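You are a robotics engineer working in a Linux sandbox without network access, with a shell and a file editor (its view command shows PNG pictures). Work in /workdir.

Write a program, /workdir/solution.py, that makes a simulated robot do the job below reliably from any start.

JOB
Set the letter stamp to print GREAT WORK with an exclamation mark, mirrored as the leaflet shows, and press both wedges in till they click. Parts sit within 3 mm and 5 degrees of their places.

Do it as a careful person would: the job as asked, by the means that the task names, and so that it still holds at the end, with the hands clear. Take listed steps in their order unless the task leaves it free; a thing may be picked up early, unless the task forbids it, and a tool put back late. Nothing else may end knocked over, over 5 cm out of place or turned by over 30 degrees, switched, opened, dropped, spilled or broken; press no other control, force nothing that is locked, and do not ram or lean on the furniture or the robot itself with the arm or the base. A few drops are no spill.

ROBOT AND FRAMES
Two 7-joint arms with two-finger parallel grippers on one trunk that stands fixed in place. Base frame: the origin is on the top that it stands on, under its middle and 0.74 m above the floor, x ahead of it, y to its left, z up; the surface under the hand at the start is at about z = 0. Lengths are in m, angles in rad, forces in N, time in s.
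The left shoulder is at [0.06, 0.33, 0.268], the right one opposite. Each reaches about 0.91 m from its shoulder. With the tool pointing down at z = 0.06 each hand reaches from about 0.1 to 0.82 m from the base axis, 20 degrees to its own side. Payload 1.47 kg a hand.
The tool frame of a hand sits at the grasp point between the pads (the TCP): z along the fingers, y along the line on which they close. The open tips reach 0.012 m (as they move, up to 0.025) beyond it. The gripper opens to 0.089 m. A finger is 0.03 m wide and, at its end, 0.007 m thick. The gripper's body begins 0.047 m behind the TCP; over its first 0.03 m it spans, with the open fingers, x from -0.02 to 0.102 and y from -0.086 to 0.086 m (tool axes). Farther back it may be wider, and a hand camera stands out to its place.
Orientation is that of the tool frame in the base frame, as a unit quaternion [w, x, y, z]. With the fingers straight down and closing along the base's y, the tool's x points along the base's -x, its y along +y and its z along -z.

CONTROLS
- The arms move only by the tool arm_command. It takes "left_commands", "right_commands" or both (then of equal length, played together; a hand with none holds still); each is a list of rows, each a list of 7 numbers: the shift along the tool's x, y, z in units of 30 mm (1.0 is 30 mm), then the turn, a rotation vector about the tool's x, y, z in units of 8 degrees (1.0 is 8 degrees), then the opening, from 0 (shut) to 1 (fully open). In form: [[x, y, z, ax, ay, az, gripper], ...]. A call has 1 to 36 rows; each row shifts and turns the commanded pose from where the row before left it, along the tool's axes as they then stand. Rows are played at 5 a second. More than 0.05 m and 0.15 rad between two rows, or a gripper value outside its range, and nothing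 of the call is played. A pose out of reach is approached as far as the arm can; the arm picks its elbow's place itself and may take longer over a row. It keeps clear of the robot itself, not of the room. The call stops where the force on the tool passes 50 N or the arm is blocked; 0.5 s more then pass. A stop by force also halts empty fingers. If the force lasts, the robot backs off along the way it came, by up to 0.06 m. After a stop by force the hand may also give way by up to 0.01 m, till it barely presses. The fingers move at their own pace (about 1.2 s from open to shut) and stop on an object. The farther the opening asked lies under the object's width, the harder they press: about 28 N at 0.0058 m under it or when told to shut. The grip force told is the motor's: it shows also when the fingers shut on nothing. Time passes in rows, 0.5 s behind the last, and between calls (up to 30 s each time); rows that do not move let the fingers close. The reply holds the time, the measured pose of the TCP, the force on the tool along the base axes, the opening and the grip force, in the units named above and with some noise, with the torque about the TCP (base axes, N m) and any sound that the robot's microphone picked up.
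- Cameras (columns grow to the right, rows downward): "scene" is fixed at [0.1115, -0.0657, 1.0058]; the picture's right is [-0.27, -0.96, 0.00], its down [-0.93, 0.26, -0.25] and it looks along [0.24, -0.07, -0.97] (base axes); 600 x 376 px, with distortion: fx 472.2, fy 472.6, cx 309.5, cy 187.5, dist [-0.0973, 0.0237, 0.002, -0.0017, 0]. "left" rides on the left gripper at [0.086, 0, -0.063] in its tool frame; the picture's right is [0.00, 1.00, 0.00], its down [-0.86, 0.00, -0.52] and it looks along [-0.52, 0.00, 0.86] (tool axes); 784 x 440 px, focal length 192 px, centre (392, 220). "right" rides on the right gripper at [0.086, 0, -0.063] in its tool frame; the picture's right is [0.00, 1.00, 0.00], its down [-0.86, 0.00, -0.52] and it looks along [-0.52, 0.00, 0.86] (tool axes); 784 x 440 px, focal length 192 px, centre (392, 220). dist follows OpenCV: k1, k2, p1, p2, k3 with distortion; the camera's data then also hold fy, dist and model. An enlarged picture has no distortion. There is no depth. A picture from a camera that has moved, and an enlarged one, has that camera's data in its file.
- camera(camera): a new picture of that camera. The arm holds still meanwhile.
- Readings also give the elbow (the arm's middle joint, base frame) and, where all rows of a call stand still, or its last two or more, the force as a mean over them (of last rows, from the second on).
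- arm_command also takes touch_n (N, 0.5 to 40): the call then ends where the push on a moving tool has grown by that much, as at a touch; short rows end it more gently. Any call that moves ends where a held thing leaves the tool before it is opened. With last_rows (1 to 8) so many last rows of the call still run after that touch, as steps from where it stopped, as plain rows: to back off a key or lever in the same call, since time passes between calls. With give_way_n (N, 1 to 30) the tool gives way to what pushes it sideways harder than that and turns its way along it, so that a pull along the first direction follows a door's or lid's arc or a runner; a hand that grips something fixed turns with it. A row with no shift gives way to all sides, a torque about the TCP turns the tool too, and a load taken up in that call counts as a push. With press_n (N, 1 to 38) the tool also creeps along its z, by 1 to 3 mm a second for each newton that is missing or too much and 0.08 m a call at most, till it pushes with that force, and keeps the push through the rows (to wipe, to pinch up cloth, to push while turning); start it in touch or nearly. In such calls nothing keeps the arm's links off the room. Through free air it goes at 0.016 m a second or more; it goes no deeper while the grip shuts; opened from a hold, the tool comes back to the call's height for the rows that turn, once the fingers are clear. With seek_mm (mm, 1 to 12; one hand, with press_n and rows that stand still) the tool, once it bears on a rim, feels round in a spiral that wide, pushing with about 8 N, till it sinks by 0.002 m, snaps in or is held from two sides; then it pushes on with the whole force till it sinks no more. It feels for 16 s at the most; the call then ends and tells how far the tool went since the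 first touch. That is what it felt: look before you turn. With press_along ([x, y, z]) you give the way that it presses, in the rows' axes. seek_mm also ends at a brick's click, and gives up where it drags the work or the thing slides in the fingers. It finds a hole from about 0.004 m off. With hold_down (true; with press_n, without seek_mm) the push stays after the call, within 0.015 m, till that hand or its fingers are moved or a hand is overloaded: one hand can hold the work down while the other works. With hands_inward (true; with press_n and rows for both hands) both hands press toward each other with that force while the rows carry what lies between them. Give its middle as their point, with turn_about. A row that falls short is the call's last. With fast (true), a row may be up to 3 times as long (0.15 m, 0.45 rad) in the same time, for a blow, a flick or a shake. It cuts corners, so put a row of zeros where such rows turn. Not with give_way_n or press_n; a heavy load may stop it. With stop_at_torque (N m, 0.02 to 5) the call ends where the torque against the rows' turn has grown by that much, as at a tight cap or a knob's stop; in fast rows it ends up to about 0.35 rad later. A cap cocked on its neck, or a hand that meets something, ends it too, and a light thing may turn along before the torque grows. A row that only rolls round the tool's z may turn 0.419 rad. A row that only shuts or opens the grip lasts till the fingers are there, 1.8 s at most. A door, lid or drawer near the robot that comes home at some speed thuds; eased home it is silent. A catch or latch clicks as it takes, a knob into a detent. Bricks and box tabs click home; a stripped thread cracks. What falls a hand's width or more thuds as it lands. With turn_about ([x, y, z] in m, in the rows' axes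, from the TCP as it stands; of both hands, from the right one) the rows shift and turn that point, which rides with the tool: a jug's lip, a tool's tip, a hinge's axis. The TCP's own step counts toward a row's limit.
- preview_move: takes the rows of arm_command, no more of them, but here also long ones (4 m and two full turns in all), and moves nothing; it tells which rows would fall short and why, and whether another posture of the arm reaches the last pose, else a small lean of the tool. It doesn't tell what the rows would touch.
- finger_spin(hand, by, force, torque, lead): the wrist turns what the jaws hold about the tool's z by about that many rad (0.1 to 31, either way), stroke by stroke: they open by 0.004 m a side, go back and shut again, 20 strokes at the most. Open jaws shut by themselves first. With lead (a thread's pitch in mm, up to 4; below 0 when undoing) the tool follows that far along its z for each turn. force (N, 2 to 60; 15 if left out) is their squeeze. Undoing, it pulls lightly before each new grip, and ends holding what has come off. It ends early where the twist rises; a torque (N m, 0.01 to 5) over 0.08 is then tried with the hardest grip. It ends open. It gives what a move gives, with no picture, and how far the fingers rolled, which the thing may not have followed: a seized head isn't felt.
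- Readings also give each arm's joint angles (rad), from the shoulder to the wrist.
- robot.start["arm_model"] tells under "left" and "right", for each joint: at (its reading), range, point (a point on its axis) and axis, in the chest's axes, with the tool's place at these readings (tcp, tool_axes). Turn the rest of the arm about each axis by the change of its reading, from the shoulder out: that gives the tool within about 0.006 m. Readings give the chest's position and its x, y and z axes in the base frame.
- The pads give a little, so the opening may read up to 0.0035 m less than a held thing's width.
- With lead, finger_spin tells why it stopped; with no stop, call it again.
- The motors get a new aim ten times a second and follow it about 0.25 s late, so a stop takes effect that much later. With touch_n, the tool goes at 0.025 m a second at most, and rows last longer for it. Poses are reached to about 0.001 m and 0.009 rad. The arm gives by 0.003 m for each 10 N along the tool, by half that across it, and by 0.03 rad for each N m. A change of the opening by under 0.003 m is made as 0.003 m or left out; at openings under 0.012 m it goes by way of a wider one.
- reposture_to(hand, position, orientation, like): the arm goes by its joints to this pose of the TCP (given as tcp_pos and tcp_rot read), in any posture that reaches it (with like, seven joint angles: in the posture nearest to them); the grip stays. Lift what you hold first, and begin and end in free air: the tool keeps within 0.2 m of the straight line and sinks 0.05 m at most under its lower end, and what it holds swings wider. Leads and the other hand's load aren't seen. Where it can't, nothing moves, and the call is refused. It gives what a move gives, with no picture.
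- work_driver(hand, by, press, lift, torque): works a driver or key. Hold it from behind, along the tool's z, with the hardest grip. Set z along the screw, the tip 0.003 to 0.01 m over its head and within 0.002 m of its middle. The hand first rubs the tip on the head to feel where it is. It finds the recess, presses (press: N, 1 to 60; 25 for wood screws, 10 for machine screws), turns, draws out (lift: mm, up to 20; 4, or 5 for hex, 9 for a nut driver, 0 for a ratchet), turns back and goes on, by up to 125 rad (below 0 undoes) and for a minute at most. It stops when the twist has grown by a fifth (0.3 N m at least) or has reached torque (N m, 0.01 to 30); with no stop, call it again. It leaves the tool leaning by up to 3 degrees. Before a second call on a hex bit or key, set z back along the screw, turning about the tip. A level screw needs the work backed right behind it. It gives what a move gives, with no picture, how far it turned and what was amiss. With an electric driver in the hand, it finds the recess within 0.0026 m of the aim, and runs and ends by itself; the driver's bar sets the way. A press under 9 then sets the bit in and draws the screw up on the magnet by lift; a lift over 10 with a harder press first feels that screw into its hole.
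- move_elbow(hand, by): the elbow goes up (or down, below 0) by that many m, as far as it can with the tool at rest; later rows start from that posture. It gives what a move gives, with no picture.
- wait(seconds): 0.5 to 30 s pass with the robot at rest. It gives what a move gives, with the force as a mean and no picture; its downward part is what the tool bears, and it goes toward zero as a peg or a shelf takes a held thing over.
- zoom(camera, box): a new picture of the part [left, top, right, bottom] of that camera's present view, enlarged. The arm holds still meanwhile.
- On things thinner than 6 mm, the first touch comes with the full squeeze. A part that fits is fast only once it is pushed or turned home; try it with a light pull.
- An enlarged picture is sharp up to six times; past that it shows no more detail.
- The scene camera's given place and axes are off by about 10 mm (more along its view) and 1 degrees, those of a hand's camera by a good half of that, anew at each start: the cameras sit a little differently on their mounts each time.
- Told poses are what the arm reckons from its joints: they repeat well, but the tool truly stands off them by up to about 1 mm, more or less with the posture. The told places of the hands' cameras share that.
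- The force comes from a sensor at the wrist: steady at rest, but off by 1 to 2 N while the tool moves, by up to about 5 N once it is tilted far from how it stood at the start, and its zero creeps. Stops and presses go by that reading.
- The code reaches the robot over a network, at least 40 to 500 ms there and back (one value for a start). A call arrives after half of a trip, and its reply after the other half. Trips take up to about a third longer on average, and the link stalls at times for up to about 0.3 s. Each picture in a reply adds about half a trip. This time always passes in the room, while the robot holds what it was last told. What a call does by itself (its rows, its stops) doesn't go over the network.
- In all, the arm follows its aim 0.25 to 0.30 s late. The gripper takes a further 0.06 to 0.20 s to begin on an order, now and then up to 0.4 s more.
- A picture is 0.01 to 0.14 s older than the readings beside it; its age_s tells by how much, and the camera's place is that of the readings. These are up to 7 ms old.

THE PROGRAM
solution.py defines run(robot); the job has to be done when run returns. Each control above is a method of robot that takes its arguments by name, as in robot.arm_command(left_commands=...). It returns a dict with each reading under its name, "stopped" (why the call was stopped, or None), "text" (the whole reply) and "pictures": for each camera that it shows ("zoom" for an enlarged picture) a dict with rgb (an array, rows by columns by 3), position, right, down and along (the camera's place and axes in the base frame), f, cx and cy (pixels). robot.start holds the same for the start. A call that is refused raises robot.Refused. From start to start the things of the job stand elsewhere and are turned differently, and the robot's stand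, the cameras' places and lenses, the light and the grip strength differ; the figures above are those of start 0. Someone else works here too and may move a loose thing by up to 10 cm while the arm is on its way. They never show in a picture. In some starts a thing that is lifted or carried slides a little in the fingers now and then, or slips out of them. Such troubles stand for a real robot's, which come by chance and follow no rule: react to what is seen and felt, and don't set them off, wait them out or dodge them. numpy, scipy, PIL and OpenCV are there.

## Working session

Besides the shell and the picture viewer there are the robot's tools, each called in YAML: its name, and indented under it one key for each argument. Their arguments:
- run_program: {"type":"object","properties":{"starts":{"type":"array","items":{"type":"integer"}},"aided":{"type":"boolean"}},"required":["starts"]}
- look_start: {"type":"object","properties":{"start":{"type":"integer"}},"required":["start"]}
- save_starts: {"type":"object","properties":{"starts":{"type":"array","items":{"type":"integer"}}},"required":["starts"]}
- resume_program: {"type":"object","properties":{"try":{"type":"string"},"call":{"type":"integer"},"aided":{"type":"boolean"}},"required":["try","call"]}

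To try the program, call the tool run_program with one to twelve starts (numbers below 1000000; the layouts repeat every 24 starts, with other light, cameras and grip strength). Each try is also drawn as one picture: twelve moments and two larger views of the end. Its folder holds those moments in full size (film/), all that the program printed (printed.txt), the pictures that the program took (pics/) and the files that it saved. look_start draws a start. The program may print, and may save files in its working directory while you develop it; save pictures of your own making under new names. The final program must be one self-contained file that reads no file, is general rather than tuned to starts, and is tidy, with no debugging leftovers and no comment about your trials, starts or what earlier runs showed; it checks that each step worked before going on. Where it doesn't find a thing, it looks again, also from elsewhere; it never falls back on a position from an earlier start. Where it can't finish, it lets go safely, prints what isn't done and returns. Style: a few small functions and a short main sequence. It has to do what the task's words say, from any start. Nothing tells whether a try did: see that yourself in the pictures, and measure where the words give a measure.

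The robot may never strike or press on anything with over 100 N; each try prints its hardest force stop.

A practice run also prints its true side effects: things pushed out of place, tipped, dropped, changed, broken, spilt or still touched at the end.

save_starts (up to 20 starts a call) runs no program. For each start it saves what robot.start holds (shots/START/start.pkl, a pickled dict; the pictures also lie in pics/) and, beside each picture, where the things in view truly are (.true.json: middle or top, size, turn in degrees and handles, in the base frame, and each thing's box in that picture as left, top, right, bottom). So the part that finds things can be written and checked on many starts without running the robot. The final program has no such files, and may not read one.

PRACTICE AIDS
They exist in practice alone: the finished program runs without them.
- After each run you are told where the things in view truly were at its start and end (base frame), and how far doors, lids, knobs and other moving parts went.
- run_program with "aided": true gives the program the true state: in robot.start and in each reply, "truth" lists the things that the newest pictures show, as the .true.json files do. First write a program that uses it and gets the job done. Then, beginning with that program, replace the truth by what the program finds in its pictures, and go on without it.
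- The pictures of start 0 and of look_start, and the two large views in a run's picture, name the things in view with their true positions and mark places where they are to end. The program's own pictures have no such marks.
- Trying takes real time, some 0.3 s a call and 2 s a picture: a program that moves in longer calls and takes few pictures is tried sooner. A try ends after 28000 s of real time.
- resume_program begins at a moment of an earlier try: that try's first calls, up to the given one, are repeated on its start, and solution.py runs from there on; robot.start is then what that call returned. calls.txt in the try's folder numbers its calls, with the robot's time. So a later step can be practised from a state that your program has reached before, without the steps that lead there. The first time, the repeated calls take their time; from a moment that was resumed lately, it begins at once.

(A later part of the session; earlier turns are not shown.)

View /workdir/runs/025_start116/film.png

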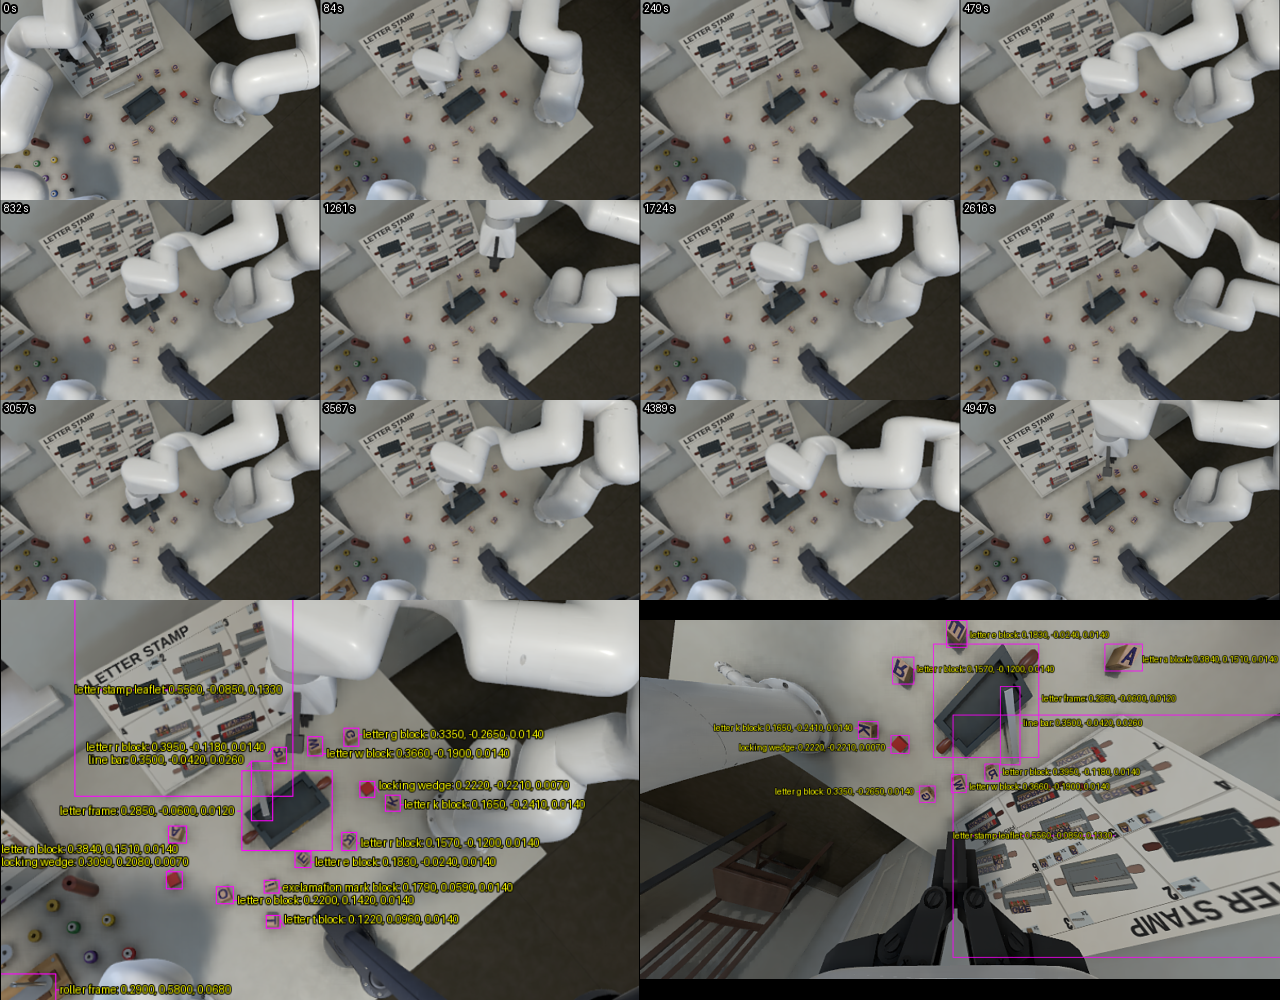

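View /workdir/runs/025_start108/film.png

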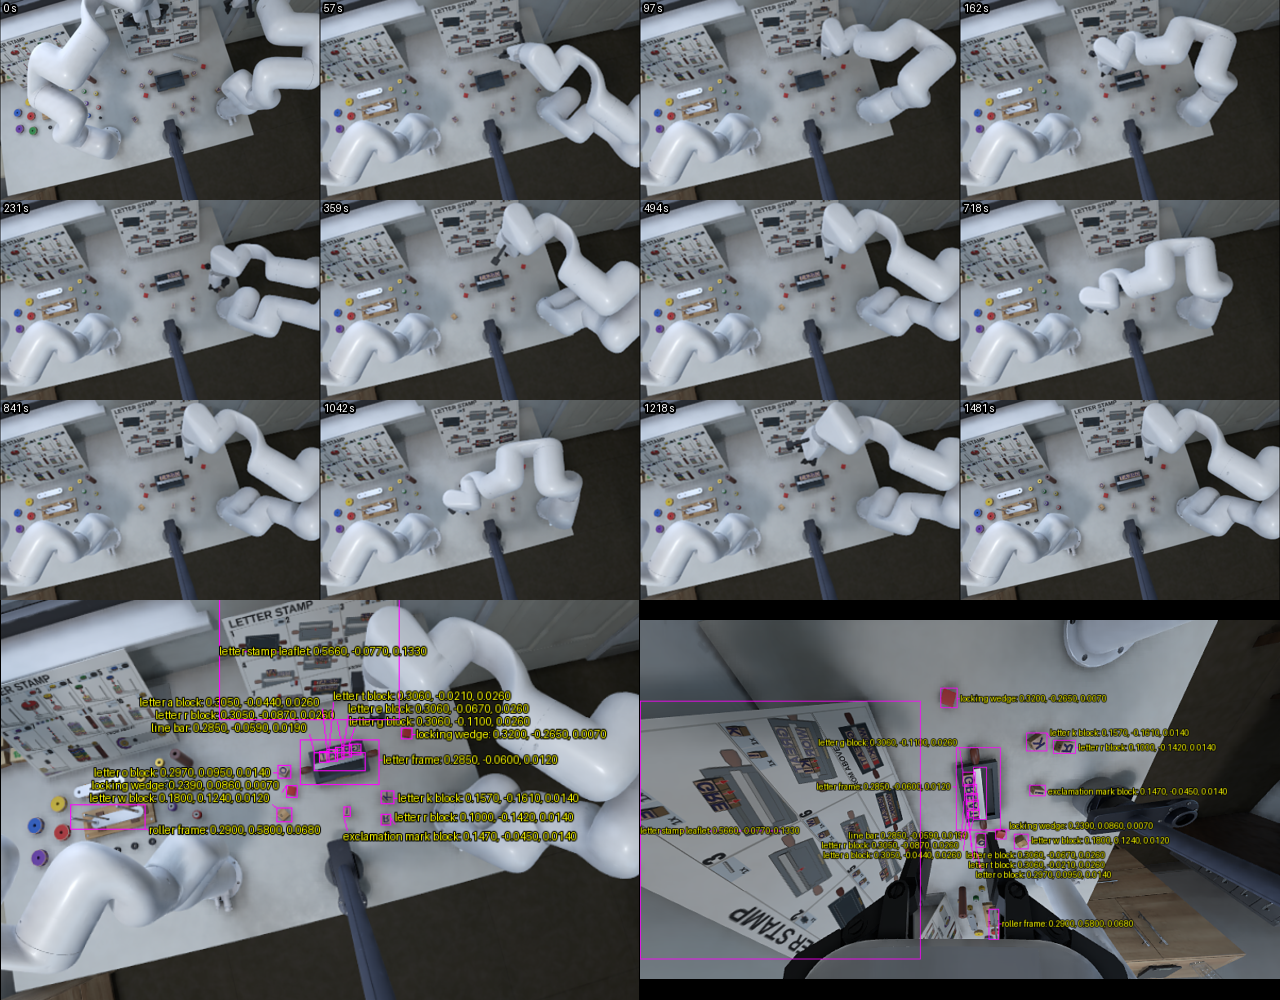

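```bash
cd /workdir && cat src/a_geometry.py src/b_kit.py
```

```text
"""Set the letter stamp to GREAT WORK! and lock both lines with their wedges.

The right hand does the job with its own camera; the left one is parked.  Lengths are in mm and
angles in degrees.  A pose is a 4x4 matrix in the base frame.  A stop is a pose of the tool written
as (x, y, z, yaw, pitch): yaw is the heading of the camera's side, a positive pitch lowers that side.
"""
from collections import Counter, namedtuple
from functools import lru_cache
from itertools import islice, product
from operator import itemgetter

import cv2
import numpy as np
from numpy.linalg import inv
from scipy import ndimage
from scipy.spatial.transform import Rotation

SHOULDER = np.array([60, -330, 268])


class Trouble(Exception):
    """A step did not work."""


class FrameMoved(Trouble):
    """The frame has to be found anew."""


# ---------------------------------------------------------------------------------------- geometry

def pose(x=0, y=0, z=0, yaw=0, pitch=0, roll=0):
    """The pose with this place and these angles; arrays give an array of poses."""
    values = np.stack(np.broadcast_arrays(x, y, z, yaw, pitch, roll), -1).astype(float)
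    flat = values.reshape(-1, 6)
    out = np.tile(np.eye(4), (len(flat), 1, 1))
    out[:, :3, :3] = Rotation.from_euler('ZYX', flat[:, 3:], degrees=True).as_matrix()
    out[:, :3, 3] = flat[:, :3]
    return out.reshape(values.shape[:-1] + (4, 4))


def compose(rotation, place):
    out = np.eye(4)
    out[:3, :3], out[:3, 3] = rotation.as_matrix(), place
    return out


def apply(matrix, points):
    return np.asarray(points, float) @ np.swapaxes(matrix[..., :3, :3], -1, -2) + matrix[..., None, :3, 3]


def place_of(matrix):
    return matrix[..., :3, 3]


def yaw_of(matrix):
    return np.degrees(np.arctan2(matrix[..., 1, 0], matrix[..., 0, 0]))


def apart(first, second):
    """The distance and the angle between two poses."""
    step = inv(first) @ second
    return np.linalg.norm(place_of(step)), np.degrees(Rotation.from_matrix(step[:3, :3]).magnitude())


def flat_distance(first, second):
    return np.linalg.norm(first[..., :2] - second[..., :2], axis=-1)


def inside(points, area):
    """Which points lie over the area, given by its lowest and highest x, y."""
    return ((points[..., :2] > area[0]) & (points[..., :2] < area[1])).all(-1)


def wrap(angle, period=360):
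    return (angle + period / 2) % period - period / 2


def tool_pose(stops):
    return pose(*np.moveaxis(np.asarray(stops, float), -1, 0), roll=180)


def bearing(place):
    x, y = np.moveaxis(np.asarray(place)[..., :2] - SHOULDER[:2], -1, 0)
    return np.degrees(np.arctan2(y, x))


def stop_of(tool):
    """The stop of a tool pose; the yaw is written so that the wrist never turns through its end stop."""
    ahead = bearing(place_of(tool))
    angles = np.stack([ahead + wrap(yaw_of(tool) - ahead), -np.degrees(np.arcsin(tool[..., 2, 0]))], -1)
    return np.concatenate([place_of(tool), angles], -1)


def swung(stop, place):
    """The stop taken to another place, with the wrist left as it is."""
    return np.array([*place, stop[3] + bearing(place) - bearing(stop), stop[4]])


def raised(stop, by):
    return stop + np.array([0, 0, by, 0, 0])


def steps_along(stops, shift, turn):
    """Fill in between the stops (of one route or of many) so that no step is longer than given."""
    stops = np.asarray(stops, float)
    legs = [stops[..., :1, :]]
    for k in range(stops.shape[-2] - 1):
        start, way = stops[..., k:k + 1, :], np.diff(stops[..., k:k + 2, :], axis=-2)
        count = int(np.ceil(max(np.linalg.norm(way[..., :3], axis=-1).max() / shift,
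                                np.linalg.norm(way[..., 3:], axis=-1).max() / turn, 1e-9)))
        legs.append(start + way * np.arange(1, count + 1)[:, None] / count)
    return np.concatenate(legs, -2)


def clearance(centres, radii, boxes):
    """How far the balls (..., n, 3) stay from the boxes, each given as (pose, half size, padding)."""
    least = np.full(centres.shape[:-2], np.inf)
    for where, half, padding in boxes:
        outside = np.maximum(np.abs((centres - place_of(where)) @ where[:3, :3]) - half, 0)
        gaps = np.sqrt(np.einsum('...i,...i', outside, outside)) - radii - padding
        least = np.minimum(least, gaps.min(-1))
    return least


# ----------------------------------------------------------------------------------------- the kit
# The x of the frame and of each part runs along the lines of type, y toward the letters' heads.

POCKET, NOTCH = np.array([125.9, 66.4]), 17
FLOOR, RIM, BAR_TOP, TYPE_TOP = 12, 22.1, 26, 39  # heights in the frame
RELIEF = 2                                        # how far a letter stands out of its block
LINES = ('GREAT', 'WORK!')
WIDTHS = {'G': 24, 'R': 21, 'E': 19, 'A': 24, 'T': 21, 'W': 28, 'O': 23, 'K': 22, '!': 15, 'wedge': 14}
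SIZES = {**{kind: (width - 0.6, 23.4, 25) for kind, width in WIDTHS.items()},
         'wedge': (13.4, 23.4, 23.4), 'bar': (138.6, 15.5, 13.8), 'frame': (153.2, 89.9, RIM)}
SYMMETRIC = ('O', 'bar', 'wedge')                 # these look and work the same after half a turn
GLYPHS = {                                        # outlines as seen on the blocks; holes run clockwise
    'G': ['-3.3 9.2 -6.4 7.8 -7.8 6.3 -8.6 4.5 -5 3.6 -3.5 5.4 -2 6.2 .8 6.3 2.7 5.6 4.1 4.4 4.9 2.4 5.1 -1.7 '
          '4.1 -4.3 3.2 -5.4 1 -6.5 -1.6 -6.5 -3.9 -5.9 -5.2 -5 -5.2 -2.3 -1 -2.3 -1 .5 -8.9 .5 -8.9 -6.4 -5.9 -8.4 '
          '-2.1 -9.4 2.3 -9.3 4.2 -8.7 6.2 -7.4 7.5 -6.1 8.4 -3.9 8.9 -1.3 8.9 2.3 7.6 5.8 5.6 7.8 3.2 9 .8 9.4'],
    'R': ['-6.2 7.7 -7.3 5.4 -7.4 2 -5.9 -.3 -3.5 -1.7 -8.4 -9.4 -4.1 -9.4 .2 -2.3 4.5 -2.3 4.5 -9.4 8.4 -9.4 '
          '8.4 9.4 -2.1 9.4 -4.2 8.9', '-3.6 4.3 -2.9 5.7 -1.3 6.4 4.5 6.4 4.5 .8 -1.1 .8 -2.6 1.3 -3.6 2.9'],
    'E': ['-6.8 9.4 -6.8 6.4 3.6 6.4 3.6 1.8 -6 1.8 -6 -1.4 3.6 -1.4 3.6 -6.2 -7.4 -6.2 -7.4 -9.4 7.4 -9.4 7.4 9.4'],
    'A': ['-2.4 9.4 -9.2 -9.4 -5.2 -9.4 -3.5 -4.6 3.5 -4.6 5.2 -9.4 9.2 -9.4 2.4 9.4', '0 6.1 2.6 -1.7 -2.6 -1.7'],
    'T': ['-8 9.4 -8 6.2 -1.9 6.2 -1.9 -9.4 1.9 -9.4 1.9 6.2 8 6.2 8 9.4'],
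    'W': ['11.8 9.4 8.1 9.4 5.2 -4.9 2 9.4 -2 9.4 -5.2 -4.9 -8.1 9.4 -11.8 9.4 -7.4 -9.4 -3 -9.4 0 5 3 -9.4 7.4 -9.4'],
    'O': ['1.5 9.4 -1.5 9.4 -4.1 8.7 -6.2 7.5 -7.2 6.5 -8.6 4.1 -9.2 1.5 -9.2 -1.5 -8.4 -4.4 -7.3 -6.3 -5.3 -8.1 '
          '-1.6 -9.4 1.6 -9.4 5.3 -8.1 7.3 -6.3 8.4 -4.4 9.2 -1.5 9.2 1.5 8.6 4.1 7.2 6.5 6.2 7.5 4.1 8.7',
          '1.2 6.4 2.9 5.7 4.3 4.2 5.2 1.6 5.2 -1.4 4.5 -3.9 3.5 -5.3 1.4 -6.3 -1.4 -6.3 -3.5 -5.3 -4.5 -3.9 '
          '-5.2 -1.4 -5.2 1.6 -4.3 4.2 -2.9 5.7 -1.2 6.4'],
    'K': ['-8.3 9.4 -.3 1.4 -8.8 -9.4 -4.2 -9.4 2.5 -.8 4.7 -2.5 4.7 -9.4 8.8 -9.4 8.8 9.4 4.7 9.4 4.7 1.2 -3.5 9.4'],
    '!': ['-1.9 -5.8 -1.9 -9.4 1.9 -9.4 1.9 -5.8', '-1.9 9.4 -1.6 -3.8 1.6 -3.8 1.9 9.4'],
}
GLYPHS = {kind: [np.array(text.split(), float).reshape(-1, 2) for text in texts] for kind, texts in GLYPHS.items()}
SHEET = pose(roll=60)                             # the leaflet's sheet, from the middle of its foot
DRAWINGS = [(0, 48, 1), (134, 44, 1), (-133, 214, 1), (-108, 28, 0.4), (-119, 114, 0.5), (-10, 130, 0.5),
            (148, 128, 0.5), (1, 214, 0.5), (120, 203, 0.5)]              # middle on the sheet, darkness
CUBE = np.array(list(product((-1, 1), repeat=3)), float)
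UPRIGHT = [pose()]
TOPPLED = [pose(pitch=90), pose(pitch=-90), pose(roll=90), pose(roll=-90), pose(roll=180)]
WEDGE_RESTS = [pose(), pose(pitch=90), pose(roll=90), pose(roll=180)]
FRAME_BODY = [((0, 0, -5), (76.6, 45, 6)), *(((0, y, 0), (76.6, 5.9, 11)) for y in (-39.1, 39.1)),
              *(((x, 0, 0), (6.9, 45, 11)) for x in (-69.8, 69.8))]       # floor and walls: middle, half size
HANDLES = [((x, 0, 0), (17, 12, 11)) for x in (-93, 93)]


def profile(kind):
    """A part's side view (x, z) about its middle; the wedge tapers toward its foot."""
    x, _, z = np.array(SIZES[kind]) / 2
    half = [(x - 2.5, -z), (x, 7 - z), (x, z)] if kind == 'wedge' else [(x, -z), (x, z)]
    return np.array(half + [(-u, v) for u, v in half[::-1]])


def sides(outline):
    """The sides of a closed outline: start, end and outward direction."""
    ends = np.roll(outline, -1, 0)
    along = (ends - outline) / np.linalg.norm(ends - outline, axis=1, keepdims=True)
    return zip(outline, ends, along[:, ::-1] * (1, -1))


@lru_cache
def edges_of(kind, lettered):
    """A part's edges: start, end, and two directions, from either of which the edge can be seen."""
    _, y, z = np.array(SIZES[kind]) / 2
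    faces, edges = list(sides(profile(kind))), []
    for (a, b, out), (_, _, after) in zip(faces, faces[1:] + faces[:1]):
        edges += [[(a[0], s * y, a[1]), (b[0], s * y, b[1]), (out[0], 0, out[1]), (0, s, 0)] for s in (-1, 1)]
        edges.append([(b[0], -y, b[1]), (b[0], y, b[1]), (out[0], 0, out[1]), (after[0], 0, after[1])])
    for outline in GLYPHS.get(kind, []) if lettered else []:
        for a, b, out in sides(outline):
            for side, level in ((out, z), (-out, z + RELIEF)):
                edges.append([(*a, level), (*b, level), (*side, 0), (*side, 0)])
    for u, v in product(*POCKET[:, None] / 2 * (-1, 1)) if kind == 'frame' else []:
        edges += [[(u, v, z), (*end, z), (0, 0, 1), (0, 0, 1)] for end in ((0, v), (u, np.sign(v) * NOTCH / 2))]
    return np.array(edges)


class Thing:
    """The frame, or a loose part, with the pose of its middle."""

    def __init__(self, kind, where):
        self.kind, self.pose = kind, where
        self.size = np.array(SIZES[kind], float)

    @property
    def place(self):
        return place_of(self.pose)

    @property
    def upright(self):
        return self.stance((0, 0, 1)) == 1

    def stance(self, up):
        """1 if it is upright with this direction up; the less, the more quarter turns it takes to get it so."""
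        x, _, z = np.round(up @ self.pose[:3, :3])
        return min(abs(z) + abs(x) / 2, 1) if self.kind == 'bar' else z

    def moved(self, by):
        return Thing(self.kind, by @ self.pose)

    def turned_like(self, other):
        """The same thing, with its axes turned half round if that changes nothing and suits the other pose."""
        flip = self.kind in SYMMETRIC and np.trace(self.pose[:3, :2].T @ other[:3, :2]) < 0
        return Thing(self.kind, self.pose @ pose(yaw=180 * flip))

    def settled(self):
        """The same thing at rest on the table, on the side that it has most nearly down."""
        up = self.pose[:3, np.abs(self.pose[2, :3]).argmax()]
        level, _ = Rotation.align_vectors([(0, 0, np.sign(up[2]))], [up])
        return resting(self.kind, *self.place[:2], compose(level * Rotation.from_matrix(self.pose[:3, :3]), 0))

    def corners(self):
        return apply(self.pose, [(x, s * self.size[1] / 2, z) for x, z in profile(self.kind) for s in (-1, 1)])

    def box(self, padding=0):
        """The box around it, a raised letter included."""
        relief = RELIEF * (self.kind in GLYPHS)
        return self.pose @ pose(z=relief / 2), (self.size + (0, 0, relief)) / 2, padding

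    def boxes(self, pieces, padding):
        return [(self.pose @ pose(*middle), np.array(half), padding) for middle, half in pieces]

    def squared(self):
        """The same thing, given in the tool's axes, as the closing fingers centre and turn it."""
        across = self.pose[:3, np.abs(self.pose[1, :3]).argmax()]
        turn, _ = Rotation.align_vectors([(0, np.sign(across[1]), 0)], [across])
        return Thing(self.kind, compose(turn * Rotation.from_matrix(self.pose[:3, :3]), self.place * (1, 0, 1)))


class Stray(Thing):
    """A part that lies askew or on something else.  Its pose is rough; it reaches up to top."""

    def __init__(self, kind, where, top):
        super().__init__(kind, where)
        self.top = top


def resting(kind, x, y, turn):
    """A thing turned this way that lies on the table at x, y."""
    thing = Thing(kind, pose(x, y) @ turn)
    thing.pose[2, 3] = RELIEF * (kind in GLYPHS and turn[2, 2] < -0.9) - thing.corners()[:, 2].min()
    return thing


def leaflet_box(leaflet, padding):
    return leaflet @ SHEET @ pose(0, 150, -100), np.array([210, 150, 100]), padding


def assembly():
    """The parts in the leaflet's order, each at its place in the frame's axes."""
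    def seated(kind, x, y):
        return Thing(kind, pose(x, y, FLOOR + (SIZES[kind][2] - RIM) / 2))

    letters, wedges = [], []
    for line, y in zip(LINES, (20.6, -20.6)):
        kinds = [*line, 'wedge']
        room = np.array([WIDTHS[kind] + 0.4 for kind in kinds])
        *blocks, wedge = map(seated, kinds, room.sum() / 2 - np.cumsum(room) + room / 2, [y] * len(kinds))
        letters, wedges = letters + blocks, wedges + [wedge]
    return [seated('bar', 0, 0), *letters, *wedges]
```

```bash
cd /workdir && cat src/g_bench.py
```

```text
# --------------------------------------------------------------------------------------- the bench

OUTLOOKS = [(330, -180, 0, -28), (250, -190, 170, -22), (320, -40, 90, -25), (330, -310, -90, -25)]
FRAME_SPREAD = (1.5, 1.5, 0.3, 0.7, 0, 0)
TABLE = np.array([(-45, -800), (900, 400)])
RIGHT, LEFT, BACK = 358, 390, 380                 # how far the job's part of the table reaches from the frame


class Bench:
    """What is known of the table: the frame and the parts set in it, the leaflet and the loose parts."""

    def __init__(self, robot):
        self.arm = Arm(robot)
        self.eye = Eye(self.arm)
        self.frame = self.leaflet = self.held = self.dropped = None
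        self.area, self.loose, self.wanted, self.seated, self.bad_grips = TABLE, [], assembly(), [], []

    def fixed_boxes(self):
        """The robot, the leaflet, the wall, and the end of the table where other work stands."""
        back, left = self.area[1]
        wall, other_work = (pose(back + 50), (50, 2000, 2000), 0), (pose(580, left + 400), (400, 400, 140), 0)
        return [*ROBOT, leaflet_box(self.leaflet, 7), wall, other_work]

    def seated_boxes(self, padding):
        return [part.moved(self.frame.pose).box(padding) for part in self.seated]

    def loose_boxes(self, padding, but=None):
        return [part.box(padding) for part in self.loose if part is not but]

    def frame_boxes(self):
        return [*self.frame.boxes(FRAME_BODY + HANDLES, 1.5), *self.seated_boxes(1)]

    def boxes(self, but=None):
        return [*self.fixed_boxes(), *self.loose_boxes(1.5, but), *self.frame_boxes()]

    def coloured_boxes(self):
        """All that is known and could be taken for a block or a wedge."""
        return [leaflet_box(self.leaflet, 2), *self.frame.boxes(HANDLES, 1.5), *self.seated_boxes(1.5)[1:],
                *(part.box(2) for part in self.loose if part.kind != 'bar')]

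    def missing(self):
        return list((Counter(slot.kind for slot in self.wanted) - Counter(part.kind for part in self.loose)).elements())

    def go(self, stops):
        """Take the empty hand to the first of the stops that it can reach."""
        choice = plan(self.arm, stops, 10 * np.arange(len(stops)), 0, hand_balls(self.arm.opening), self.boxes())
        return choice is not None and self.arm.move(*choice[1])

    def go_home(self):
        """Up to above the table's middle, and into the plain posture."""
        home = stop_of(tool_pose([*HOME, np.clip(swung(self.arm.aim, HOME)[3], -100, 150), 0]))
        if self.arm.aim[2] < HOME[2] - 1 and not self.go([home]):
            self.arm.move(raised(self.arm.aim, HOME[2] - self.arm.aim[2]), speed=CARRY)
        self.arm.jump(home)

    def outlooks(self, turn):
        """Wide pictures of the table from high above, one side after the other."""
        for x, y, yaw, pitch in OUTLOOKS:
            stop = self.eye.facing(np.array([x, y, 0]), yaw + turn, pitch, 400)
            if self.arm.jump(stop):
                yield self.eye.overlook()

    def views_around(self, target, distance, zoom):
        """Pictures of a place from each side that the hand can get to."""
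        for side in (-90, 0, 90, 170):
            if self.go([self.eye.facing(target, side + turn, pitch, distance + back)
                        for back, turn, pitch in product((0, 60), (0, -25, 25), (0, -15, 12, -30))]):
                yield self.eye.look(target, zoom)

    def find_frame(self):
        """Find the frame and the leaflet, and with the frame's edges the camera's true place on the hand."""
        chance = np.random.default_rng(0)
        for turn in (0, 30, -30):
            far = list(islice(self.outlooks(turn), 2 if turn == 0 else 4))
            if not far:
                continue
            self.frame, _ = find_oblong(far, 'frame', self.area, [], 7)
            if self.area is TABLE:
                self.leaflet = find_leaflet(far, self.frame.pose @ pose(0, 185, -RIM / 2))
            views, results = far + list(self.views_around(self.frame.place, 200, 2)), []
            for mount in self.eye.mount @ pose(*chance.normal(size=(6, 6)) * np.c_[[5, 5, 9, 0.5, 0.5, 0.5]]):
                frame = self.frame.moved(np.eye(4))
                for view in views:
                    view.camera = view.told @ mount
                support = fit(frame, views, (10, 10, 0.5, 2, 0, 0, 7, 7, 12, 0.6, 0.6, 0.6), self.seated_boxes(3),
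                              (20, 14, 10, 6, 4, 2.5, 2.5, 2.5, 1.5, 1.5, 1, 0.7))
                results.append((support, frame, inv(views[0].told) @ views[0].camera))
            support, frame, mount = max(results, key=itemgetter(0))
            self.go_home()
            if support > 0.47:
                self.frame, self.eye.mount = frame, mount
                return
        raise Trouble('the frame was not found')

    def mark_out(self):
        """Take the job's part of the table to lie around the frame, as far as the wall and the other work."""
        x, y, _ = self.frame.place
        self.area = np.array([(TABLE[0, 0], y - RIGHT), (x + BACK, y + LEFT)])

    def start_over(self):
        """Forget the loose parts, and find the frame anew."""
        self.go_home()
        self.find_frame()
        self.loose, self.dropped, self.bad_grips = [], None, []

    def is_new(self, place, room):
        """Whether the place lies on the job's part of the table, and no known part lies there."""
        return inside(place, self.area) and all(flat_distance(place, part.place) > room for part in self.loose)

    def identify(self, spot):
        """Look closely at a coloured spot: the wedge or upright block that lies there, or None."""
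        view = self.eye.look(spot, 6)
        is_red = sample(tints(view), view.project(spot)[None, None])[0, 0, 0] > 0.5
        return recognise([view], spot, *((['wedge'], WEDGE_RESTS) if is_red else (GLYPHS, UPRIGHT)))

    def survey(self, turn):
        """Look the table over and note the loose parts that are not known yet; gives the spots that stay unclear."""
        views, unclear = [], []
        self.go_home()
        for view in self.outlooks(turn):
            views.append(view)
            for spot in coloured_spots(view, [*self.coloured_boxes(), self.frame.box(2)]):
                if set(self.missing()) - {'bar'} and self.is_new(spot, 16) and flat_distance(spot, self.arm.aim) < 480:
                    part = self.identify(spot)
                    if part and self.is_new(part.place, 12):
                        self.loose.append(part)
                    unclear.append(spot)
            if not self.missing():
                break
        if not views:
            raise Trouble('the table could not be looked over')
        self.leaflet = find_leaflet(views, self.leaflet)
        if 'bar' in self.missing():
            hidden = [*ROBOT, leaflet_box(self.leaflet, 2), self.frame.box(3)]
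            bar, score = find_oblong(views, 'bar', self.area, hidden, 3)
            if score > 0.045 and gap_between(bar, self.frame) > 0:
                self.loose.append(bar)
        return [spot for spot in unclear if self.is_new(spot, 16)]

    def examine(self, place, kind):
        """Look at a place from all sides for a part that has fallen, and note how it lies."""
        kinds, known = [kind, *sorted(set(self.missing()) - {kind, 'bar'})], (self.area, self.coloured_boxes())
        for _ in range(2):
            place = np.array([*place[:2], 20])
            views = list(self.views_around(place, *((220, 1.8) if kind == 'bar' else (190, 2.5))))
            if len(views) < 2:
                return
            part = fallen_bar(views, *known) if kind == 'bar' else fallen_block(views, place, kinds, *known)
            if not isinstance(part, Stray) or flat_distance(part.place, place) < 60:
                break
            place = part.place
        if part:
            self.loose.append(part)

    def search(self, kind):
        """Look for the parts of this kind till all are known: where one has just dropped, then everywhere."""
        near, dropped, self.dropped = self.arm.aim, self.dropped, None
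        if dropped:
            self.examine(near, dropped)
        for turn in (0, 35, -35):
            if kind not in self.missing():
                return
            if turn:
                self.loose.clear()
            places = sorted([self.frame.place, *self.survey(turn)], key=lambda place: flat_distance(place, near))
            while places and kind in self.missing():
                self.examine(places[0], kind)
                places = [place for place in places[:8] if flat_distance(place, places[0]) > 40]

    def find(self, kind):
        """The loose part of this kind that is to be taken next: a stray, else the handiest one."""
        self.search(kind)
        parts = [part for part in self.loose if part.kind == kind]
        if not parts:
            raise Trouble(f'no {kind} was found')
        parts.sort(key=lambda part: flat_distance(part.place, self.frame.place))
        return max(parts, key=lambda part: (isinstance(part, Stray), part.upright))
```

```bash
cd /workdir && cat src/e_parts.py
```

```text
# ------------------------------------------------------------------------------- telling the parts
# How far a fit may move a part, as x, y, z, yaw, pitch, roll.

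ON_TABLE = (3, 3, 0, 6, 0, 0)
IN_HAND = (1.5, 0.4, 1, 0.7, 2, 0.5)
IN_FRAME = (2, 1, 0.7, 3, 2, 2)
ANYHOW = (5, 5, 5, 4, 4, 10)


def hues(view):
    """How much redder and how much bluer than the table the pixels are."""
    logs = np.log(cv2.GaussianBlur(view.image, (0, 0), 0.7) + 12)
    tint, green = logs - logs[..., 1:2], logs[..., 1]
    return np.moveaxis(tint - np.median(tint[green > np.percentile(green, 40)], 0), -1, 0)[::2]


def tints(view):
    """How red, wooden and inky the pixels are."""
    red, blue = hues(view)
    wedge = np.clip((red - 0.3 * np.abs(blue) - 0.16) / 0.1, 0, 1)
    wood, ink = np.clip((red - blue - 0.08) / 0.16, 0, 1), np.clip((blue + red - 0.12) / 0.25, 0, 1)
    return np.dstack([wedge, wood * (1 - wedge), ink * (1 - wedge)])


def coloured_spots(view, hidden):
    """The places where something small and coloured shows, the plainest first."""
    colour = tints(view).sum(2) * view.clear_of(hidden)
    blobs = cv2.GaussianBlur(colour, (0, 0), 4.5) - cv2.GaussianBlur(colour, (0, 0), 13)
    peaks = np.argwhere((blobs > 0.08) & (blobs == cv2.dilate(blobs, np.ones((21, 21)))))
    return [view.on_level(peak[::-1], 15) for peak in sorted(peaks, key=lambda peak: -blobs[tuple(peak)])]


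def painted(thing, view, corner, shrink, size):
    """The tints that a part would give in a shrunken square of the picture."""
    def pixels(points):
        return np.round(16 * (view.project(points) - corner) / shrink).astype(np.int32)

    picture = np.zeros((size, size, 3), np.uint8)
    colour = (255, 0, 0) if thing.kind == 'wedge' else (0, 255, 0)
    cv2.fillConvexPoly(picture, cv2.convexHull(pixels(thing.corners())), colour, shift=4)
    if thing.kind in GLYPHS and (place_of(view.camera) - thing.place) @ thing.pose[:3, 2] > thing.size[2] / 2:
        for level in thing.size[2] / 2 + np.array([0, RELIEF]):
            outlines = [pixels(apply(thing.pose, np.insert(line, 2, level, 1))) for line in GLYPHS[thing.kind]]
            cv2.fillPoly(picture, outlines, (0, 0, 255), shift=4)
    return picture.astype(np.float32) / 255


class Patch:
    """The tints of a picture within reach of a place, against which parts are tried."""
    CELL, SIZE, WEIGHTS = 0.75, 72, np.float32([1, 0.7, 1.3])

    def __init__(self, view, near, reach):
        self.view, self.near, self.margin = view, near, round(reach / self.CELL)
        self.shrink = self.CELL * view.scale(near)
        self.corner = view.project(near) - self.shrink * self.SIZE / 2
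        cells = np.stack(np.meshgrid(*[np.arange(-self.margin, self.SIZE + self.margin)] * 2), -1)
        colours = tints(view) * view.clear_of([])[..., None]
        self.seen = cv2.GaussianBlur(sample(colours, self.corner + self.shrink * cells), (0, 0), 0.7) * self.WEIGHTS

    def match(self, thing):
        """How well the part explains the tints, from 0 to 1, and the part shifted to where it does so best."""
        picture = painted(thing, self.view, self.corner, self.shrink, self.SIZE)
        picture = cv2.GaussianBlur(picture, (0, 0), 0.7) * self.WEIGHTS
        norm = np.linalg.norm(picture) + 1e-6
        _, score, _, (u, v) = cv2.minMaxLoc(cv2.matchTemplate(self.seen, picture, cv2.TM_CCORR) / norm)
        around = self.seen[v:v + self.SIZE, u:u + self.SIZE][cv2.dilate(picture.sum(2), np.ones((11, 11))) > 0]
        pixel = self.view.project(thing.place) + self.shrink * (np.array([u, v]) - self.margin)
        shift = self.view.on_level(pixel, thing.place[2]) - thing.place
        return score / max(np.linalg.norm(around), norm / 3), thing.moved(pose(*shift))

    def likely(self, kinds, rests):
        """The parts that explain the tints best."""
        found = [max((self.match(resting(kind, *self.near[:2], pose(yaw=yaw) @ rest))
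                      for yaw in range(quarter, quarter + 90, 9)), key=itemgetter(0))
                 for kind, rest, quarter in product(kinds, rests, range(0, 360, 90))]
        return [thing for score, thing in sorted(found, key=itemgetter(0))[-6:] if score > 0.85]


def recognise(views, near, kinds, rests, expected=None):
    """The part that lies on the table near a place, or None; where it is a close thing, the expected one."""
    patches = [Patch(view, near, 18) for view in views]
    trials = [(0, thing) for patch in patches for thing in patch.likely(kinds, rests)]
    trials += [(0.015, patches[0].match(expected)[1])] if expected else []
    rated = [(0, None)]
    for bonus, thing in trials:
        support = fit(thing, views, ON_TABLE)
        score = np.mean([patch.match(thing)[0] for patch in patches])
        rated += [(score + support / 4 + bonus, thing)] * int(score > 0.75 and score + support / 2 > 1.08)
    return max(rated, key=itemgetter(0))[1]


def best_fit(thing, starts, views, spread, *options):
    """Fit the thing from each of several poses; gives the best result and its support."""
    things = [Thing(thing.kind, start) for start in starts]
    supports = [fit(trial, views, spread, *options) for trial in things]
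    return things[np.argmax(supports)], max(supports)


def along_bar(bar, view, spread, axes=np.eye(4)):
    """Fit the bar from several places along its length, as the edges of an end are easily taken for each other.

    A place far along it is believed only if it fits much better than the near ones.
    """
    shifted, _ = best_fit(bar, bar.pose @ pose(np.arange(-102, 103, 6)), [view], spread, (), (3, 2, 1.2, 0.7), axes)
    near, far = (best_fit(bar, start.pose @ pose(np.arange(-3, 4)), [view], spread, (), (1.2, 0.8, 0.6), axes)
                 for start in (bar, shifted))
    return far if far[1] > near[1] + 0.18 else near


def stray_middle(views, near, area, known):
    """The middle of a coloured thing near a place that the known boxes do not account for, or None."""
    span = np.arange(-110, 110, 2)
    grid = np.stack(np.meshgrid(span + near[0], span + near[1], np.arange(1, 72, 2)), -1)
    rows, states = grid.reshape(len(span), -1, 3), []
    for view in views:
        red, blue = hues(view)
        state = np.where((red > 0.09) | (red + blue > 0.25), 1, -1).astype(np.float32) * view.clear_of(known)
        states.append(sample(state, view.project(rows)).reshape(grid.shape[:3]))
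    votes = np.sum(np.greater(states, 0.5), 0) * np.all(np.greater(states, -0.5), 0) * inside(grid, area)
    lumps, _ = ndimage.label(votes >= 2)
    sizes = np.bincount(lumps.ravel(), votes.ravel())[1:]
    sizes[sizes > 40000] = 0
    if sizes.max(initial=0) < 400:
        return None
    lump = lumps == sizes.argmax() + 1
    return np.average(grid[lump], 0, votes[lump] ** 2)


def fallen_block(views, near, kinds, area, known):
    """A block or wedge that has fallen near a place, or None.  A stray is taken to be of the first kind."""
    middle = stray_middle(views, near, area, known)
    if middle is None:
        return None
    part = middle[2] < 24 and recognise(views, middle, kinds, UPRIGHT + TOPPLED)
    return part or Stray(kinds[0], resting(kinds[0], *middle[:2], pose()).pose, middle[2] + 8)


def fallen_bar(views, area, hidden):
    """The bar, with either end on the table, the frame or a block.  None if it isn't seen."""
    length, _, height = SIZES['bar']
    starts = []
    for view in views:
        bar, _ = find_oblong([view], 'bar', area, hidden, 3, FLOOR)
        ends = view.project(apply(bar.pose, [(x * length / 2, 0, height / 2) for x in (-1, 1)]))
        for lifts in product((0, FLOOR, RIM + 2), repeat=2):
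            first, second = (view.on_level(end, lift + height) for end, lift in zip(ends, lifts))
            x, y, z = second - first
            top = pose(*(first + second) / 2, *np.degrees([np.arctan2(y, x), -np.arctan2(z, length)]))
            starts.append(top @ pose(z=-height / 2))
    bar, _ = best_fit(Thing('bar', starts[0]), starts, views, ANYHOW, hidden, (6, 4, 2.5, 1.5))
    starts = bar.pose @ pose(np.array([[-3], [0], [3]]), roll=np.array([0, 30, -30, 90])).reshape(-1, 4, 4)
    bar, support = best_fit(bar, starts, views, ANYHOW, hidden)
    if support < 0.35:
        return None
    return bar.settled() if bar.corners()[:, 2].max() < 20 else Stray('bar', bar.pose, bar.place[2] + height / 2)
```

```bash
cd /workdir && cat src/f_plan.py src/c_arm.py
```

```text
# ---------------------------------------------------------------------------------------- planning

HOME = np.array([320, -150, 280])
HOVER = 50                        # the height above a grip from which the hand looks, and at which it carries
PLAY = 14                         # how much wider than a part the fingers open
Grip = namedtuple('Grip', 'stop width cost stance')                       # stance: the best that it can give the part
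ROBOT = [*((pose(*SHOULDER[:2] * (1, side), 150), np.array([1, 1, 150]), 72) for side in (-1, 1)),  # the columns
         (pose(-40, 0, 150), np.array([1, 1, 150]), 58),                  # the trunk and its bracket
         (pose(-20, 0, 200), np.array([55, 40, 130]), 8)]


def leeway(tools, balls, boxes):
    """How far the hand stays from the boxes, and all of it but the fingers from the table."""
    centres, bulky = apply(tools, balls[:, :3]), balls[:, 3] > 10
    return np.minimum(clearance(centres, balls[:, 3], boxes), (centres[..., 2] - balls[:, 3])[..., bulky].min(-1) - 4)


def ways(start, goal, rise):
    """Routes to a goal by way of the stop above it: the straight one, and two along lanes in front of the robot."""
    above = raised(goal, rise)
    level = max(start[2], above[2])
    yield [start, (2 * start + above) / 3, (start + 2 * above) / 3, above, goal]
    for lane in (345, 400):
        yield [start, swung(start, (lane, start[1], level)), swung(above, (lane, goal[1], level)), above, goal]


def routes_to(arm, goals, costs, rise, balls, boxes):
    """The goals that the arm reaches with room to spare, the cheapest first: each one's number and route."""
    room = leeway(tool_pose(goals), balls, boxes)
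    costs = costs - np.minimum(room, 6)
    order = [k for k in np.argsort(costs) if room[k] > 0]
    order = np.array(order)[arm.chain.postures(goals[order])[1]] if order else []
    least = min(leeway(tool_pose(arm.aim), balls, boxes) - 1, 0)
    for first in range(0, min(len(order), 96), 12):
        numbers = np.repeat(order[first:first + 12], 3)
        routes = np.array([way for k in numbers[::3] for way in ways(arm.aim, goals[k], rise)])
        tools = tool_pose(steps_along(routes, 15, 6))
        able, forearms = arm.chain.follow(np.tile(arm.joints, (len(routes), 1)), tools)
        room = leeway(tools, balls, boxes)
        able &= (room.min(1) > least) & (clearance(forearms, 50, boxes[len(ROBOT):]) > 0)
        length = np.linalg.norm(np.diff(routes[..., :3], axis=1), axis=2).sum(1)
        total = costs[numbers] + length / 200 - np.minimum(room, 25).mean(1) / 2
        yield from ((numbers[k], routes[k, 1:]) for k in np.argsort(total) if able[k])


def plan(arm, goals, *options):
    """The first of those that the robot's own preview agrees with, or None."""
    choices = islice(routes_to(arm, np.array(goals), *options), 15) if len(goals) else []
    return next((choice for choice in choices if arm.can_follow(choice[1])), None)


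def grip_stop(part, yaw, pitch, shift, level):
    """The fingertips' middle lies shift toward the camera from the part's middle, their low corner at level."""
    tips = pose(*part.place[:2], level + FINGER / 2 * abs(np.sin(np.radians(pitch))), yaw) @ pose(shift)
    return stop_of(tips @ pose(pitch=pitch, roll=180) @ pose(z=-TIPS))


def setting_grips(part):
    """Grips that can take an upright part into the frame: above the bar, and clear of its neighbour."""
    shift, level = (0, 3) if part.kind == 'bar' else ((FINGER - part.size[0]) / 2 + 1, 15.7)
    return [Grip(grip_stop(part, yaw_of(part.pose) + turn, 0, sign * shift, level), part.size[1], 0, 1)
            for turn, sign in ((0, -1), (180, 1)) if part.upright]


def landings(held):
    """The ways to stand a held part on the table, the best first: its stance, the tool's pitch and height,
    and how far the fingertips then stay above the table."""
    found = []
    for down in np.r_[held.pose[:3, :3].T, -held.pose[:3, :3].T]:
        pitch, height = np.arctan2(down[0], down[2]), (held.corners() @ down).max()
        spare = height - TIPS * np.cos(pitch) - FINGER / 2 * abs(np.sin(pitch))
        if abs(down[1]) < 0.7 and -75 < np.degrees(pitch) < 42:
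            found.append((held.stance(-down), np.degrees(pitch), height, spare))
    return sorted(found, reverse=True)


def pad_area(held):
    """How many square mm of a held part's side lie on a finger."""
    spots = apply(held.pose, np.stack(np.meshgrid(*[np.linspace(-0.45, 0.45, 10)] * 3), -1).reshape(-1, 3) * held.size)
    side = held.size.prod() / held.size[np.abs(held.pose[1, :3]).argmax()]
    return side * ((np.abs(spots[:, 0]) < FINGER / 2) & (spots[:, 2] < TIPS)).mean()


def fetching_grips(part):
    """Grips that can take a part from the table to a better place, or stand it up."""
    level, found = max(part.place[2] - 12, 2), []
    axes = [axis for axis in range(3) if abs(part.pose[2, axis]) < 0.5 and part.size[axis] < 40]
    for axis, side, pitch in product(axes, (-90, 90), (0, 12, -12, 22, -22, 35, -35, -45, -68)):
        options, shifts = [], np.arange(-12, 13, 2)
        stops = grip_stop(part, np.degrees(np.arctan2(*part.pose[1::-1, axis])) + side, pitch, shifts, level)
        for stop, shift, tool in zip(stops, shifts, tool_pose(stops)):
            held = part.moved(inv(tool))
            area = min(pad_area(held), 300)
            options += [Grip(stop, part.size[axis], abs(pitch) / 6 + abs(shift) / 10 - area / 20 - 60 * stance, stance)
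                        for stance, _, _, spare in landings(held) if area > 60 and spare > 0.5]
        found += sorted(options, key=lambda grip: grip.cost)[:1]
    return found


def rough_grips(part, heading):
    """Wide grips from any side and at any level, for a part that lies in a tight place or askew."""
    if part.kind == 'bar':
        width, yaws, levels = 22, yaw_of(part.pose) + np.array([0, 180]), np.arange(2, 44, 3)
    else:
        width, yaws, levels = 36, heading + np.arange(0, 360, 15), (2, RIM + 2, BAR_TOP + 1.5, TYPE_TOP + 1.5)
    top = part.top if isinstance(part, Stray) else part.corners()[:, 2].max()
    levels = [level for level in levels if level < max(top - 3, 3)]
    yaw, pitch, shift, level = np.transpose(list(product(yaws, (0, -20, 20, -40), range(-16, 17, 4), levels)))
    costs = np.maximum(level - top + 25, 0) + abs(shift) / 2 + abs(pitch) / 4 + abs(wrap(yaw - yaws[0], 90)) / 8
    return [Grip(stop, width, cost, 0) for stop, cost in zip(grip_stop(part, yaw, pitch, shift, level), costs)]


def can_go_on(arm, part, moves, boxes):
    """For each of the moves of a resting part, whether the hand could then set it, or stand it up further."""
    grips = setting_grips(part) or [grip for grip in fetching_grips(part) if grip.stance > part.stance((0, 0, 1))]
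    if not grips:
        return np.zeros(len(moves))
    tools = (moves[:, None] @ tool_pose([grip.stop for grip in grips])).reshape(-1, 4, 4)
    able = (leeway(tools, hand_balls(26 + PLAY), boxes) > 4) & arm.chain.postures(stop_of(tools))[1]
    return able.reshape(len(moves), -1).any(1)


def rise_over(part):
    """How far the hand rises from a grip to get clear of the part."""
    return HOVER + max(part.corners()[:, 2].max() - 2 * HOVER, 0) * 1.3


def load_balls(held):
    """Balls along the edges of a held part."""
    corners = held.corners()
    points = np.concatenate([held.place + share * (corners - held.place) for share in (0.35, 0.7, 1)])
    return np.c_[points, np.full(len(points), 1)]


def gap_between(part, other):
    return clearance(load_balls(part)[:, :3], 0, [other.box()])


# ----------------------------------------------------------------------------------------- the arm

TIPS = 24.9                       # how far the nearly shut fingertips reach beyond the TCP
FINGER = 30                       # a finger's width
FULL_OPENING = 88.8
FAST, CARRY, SLOW, CREEP = 220, 110, 25, 6        # mm/s


def hand_balls(opening):
    """Balls (x, y, z, radius) that fill the fingers, their links, the gripper and its camera."""
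    tips = TIPS - 13 * (opening / FULL_OPENING) ** 3
    balls = [(x, side * (opening / 2 + 3.5), tips - back, 4)
             for side in (-1, 1) for x in (-11, -4, 4, 11) for back in (4, 13, 23, 34)]
    for side in (-1, 1):
        balls += [(0, side * (opening / 2 + 13), -26, 17), (0, side * (opening / 2 + 21), -48, 21),
                  (18, side * 28, -90, 24), (-18, side * 28, -90, 24)]
    balls += [(0, 0, -125, 52), (0, 0, -175, 48), (0, 0, -225, 48), (50, 0, -90, 20), (84, 0, -68, 23)]
    return np.array(balls, float)


class Chain:
    """The right arm's kinematics, worked out for many postures at once."""

    def __init__(self, start):
        model, chest = start['arm_model']['right'], np.array(start['chest position'])
        self.zero = np.array(model['at'])
        self.low, self.high = (np.array(model['range']) + (0.05, -0.05)).T
        self.high[3] += 0.09      # the arm gains this much by swinging its fully bent elbow aside
        self.points = 1000 * (model['point'] + chest)
        self.axes = model['axis'] / np.linalg.norm(model['axis'], axis=1, keepdims=True)
        self.cross = np.cross(np.eye(3), self.axes[:, None])
        self.tool = compose(Rotation.from_matrix(np.transpose(model['tool_axes'])), 1000 * (model['tcp'] + chest))

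    def forward(self, joints):
        """The tool's poses, and the points and directions of the joints' axes."""
        link, points, axes = np.tile(np.eye(4), (len(joints), 1, 1)), [], []
        for point, axis, cross, angle in zip(self.points, self.axes, self.cross, (joints - self.zero).T):
            points.append(link[:, :3, :3] @ point + place_of(link))
            axes.append(link[:, :3, :3] @ axis)
            sin, cos = np.sin(angle)[:, None, None], np.cos(angle)[:, None, None]
            link[:, :3, :3] = link[:, :3, :3] @ (np.eye(3) + sin * cross + (1 - cos) * cross @ cross)
            link[:, :3, 3] = points[-1] - link[:, :3, :3] @ point
        return link @ self.tool, np.stack(points, 1), np.stack(axes, 1)

    def solve(self, joints, goals, rounds):
        """Change the joints as little as takes the tool to its goals; also tells where that worked."""
        for _ in range(rounds):
            tools, points, axes = self.forward(joints)
            turns = Rotation.from_matrix(goals[:, :3, :3] @ tools[:, :3, :3].transpose(0, 2, 1)).as_rotvec()
            error = np.concatenate([place_of(goals - tools) / 1000, 0.3 * turns], 1)
            slopes = np.concatenate([np.cross(axes, place_of(tools)[:, None] - points) / 1000, 0.3 * axes], 2)
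            normal = slopes.transpose(0, 2, 1) @ slopes + 1e-4 * np.eye(6)
            step = (slopes @ np.linalg.solve(normal, error[..., None]))[..., 0]
            joints = joints + step / np.maximum(1, np.abs(step).max(1, keepdims=True) / 0.4)
        within = ((joints > self.low) & (joints < self.high)).all(1)
        return joints, within & (np.linalg.norm(error, axis=1) < 2e-3)

    def postures(self, stops):
        """The plain elbow-up posture at each of these stops, and where there is one."""
        stops = np.asarray(stops)
        seeds = np.tile([0, -0.4, 0, 2.3, 0, 1.2, 0], (len(stops), 1))
        seeds[:, 0], seeds[:, 6] = np.radians([bearing(stops), bearing(stops) - stops[:, 3]])
        return self.solve(seeds, tool_pose(stops), 12)

    def follow(self, joints, tools):
        """Which paths (routes, steps, 4, 4) the arm can follow, and where its forearm passes."""
        able, forearms = np.ones(len(joints), bool), []
        for goals in tools.swapaxes(0, 1):
            joints, reached = self.solve(joints, goals, 3)
            able &= reached
            _, points, axes = self.forward(joints)
            forearms.append(points[:, 4:5] - axes[:, 4:5] * np.array([0, 100, 200, 300])[:, None])
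        return able, np.concatenate(forearms, 1)


def read_tool(reply, hand='right'):
    w, x, y, z = reply[hand + '_tcp_rot']
    return compose(Rotation.from_quat([x, y, z, w]), 1000 * np.array(reply[hand + '_tcp_pos']))


def rows_through(tools, opening):
    steps = inv(tools[:-1]) @ tools[1:]
    turns = Rotation.from_matrix(steps[:, :3, :3]).as_rotvec(degrees=True)
    return np.c_[place_of(steps) / 30, turns / 8, np.full(len(steps), opening / FULL_OPENING)].tolist()


def reposture(robot, hand, stop, like):
    x, y, z, w = Rotation.from_matrix(tool_pose(stop)[:3, :3]).as_quat()
    try:
        return robot.reposture_to(hand=hand, position=[v / 1000 for v in stop[:3]], orientation=[w, x, y, z],
                                  like=list(like))
    except robot.Refused:
        return None


def park_left_arm(robot):
    """Straight up, then out to its own side."""
    tool = read_tool(robot.start, 'left')
    lift = np.linspace(0, max(450 - tool[2, 3], 1), 12)
    robot.arm_command(left_commands=rows_through(pose(z=lift) @ tool, FULL_OPENING))
    reposture(robot, 'left', (330, 650, 450, 0, 0), (-0.7, 0, 0, 1.5, 0, 1.6, -0.7))


class Arm:
    """The right arm.  It keeps the commanded stop (aim) beside the last readings."""

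    def __init__(self, robot):
        self.robot, self.chain, self.opening, self.clicks = robot, Chain(robot.start), FULL_OPENING, 0
        self.note(robot.start)
        self.aim = stop_of(self.tool)

    def note(self, reply):
        self.reply, self.tool, self.width = reply, read_tool(reply), 1000 * reply['right_width']
        self.joints = np.array(reply['right_joint angles'])
        self.clicks += any(sound in reply['text'].partition('heard')[2] for sound in ('snap', 'click'))

    def jump(self, stop):
        """Go by the joints to a stop high above the table; False if that can't be done."""
        (joints,), (able,) = self.chain.postures([stop])
        reply = able and reposture(self.robot, 'right', stop, joints)
        if reply:
            self.note(reply)
            self.aim = stop_of(self.tool) if reply['stopped'] else np.array(stop, float)
        return bool(reply) and not reply['stopped']

    def play(self, rows, **options):
        for first in range(0, len(rows), 36):
            self.note(self.robot.arm_command(right_commands=rows[first:first + 36], **options))
            if self.reply['stopped']:
                self.aim = stop_of(self.tool)
                return False
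        return True

    def move(self, *stops, speed=FAST, **options):
        """Go through the stops in straight lines; False if something stopped the arm."""
        path = steps_along([self.aim, *stops], speed / 5, 8)
        self.aim = path[-1]
        return len(path) == 1 or self.play(rows_through(tool_pose(path), self.opening), **options)

    def can_follow(self, route):
        rows = rows_through(tool_pose(steps_along([self.aim, *route], 150, 30)), self.opening)
        return not rows or 'fall short' not in self.robot.preview_move(right_commands=rows[:36])['text']

    def grip(self, opening):
        self.opening = opening
        return self.play([[0] * 6 + [opening / FULL_OPENING]] * 2)
```

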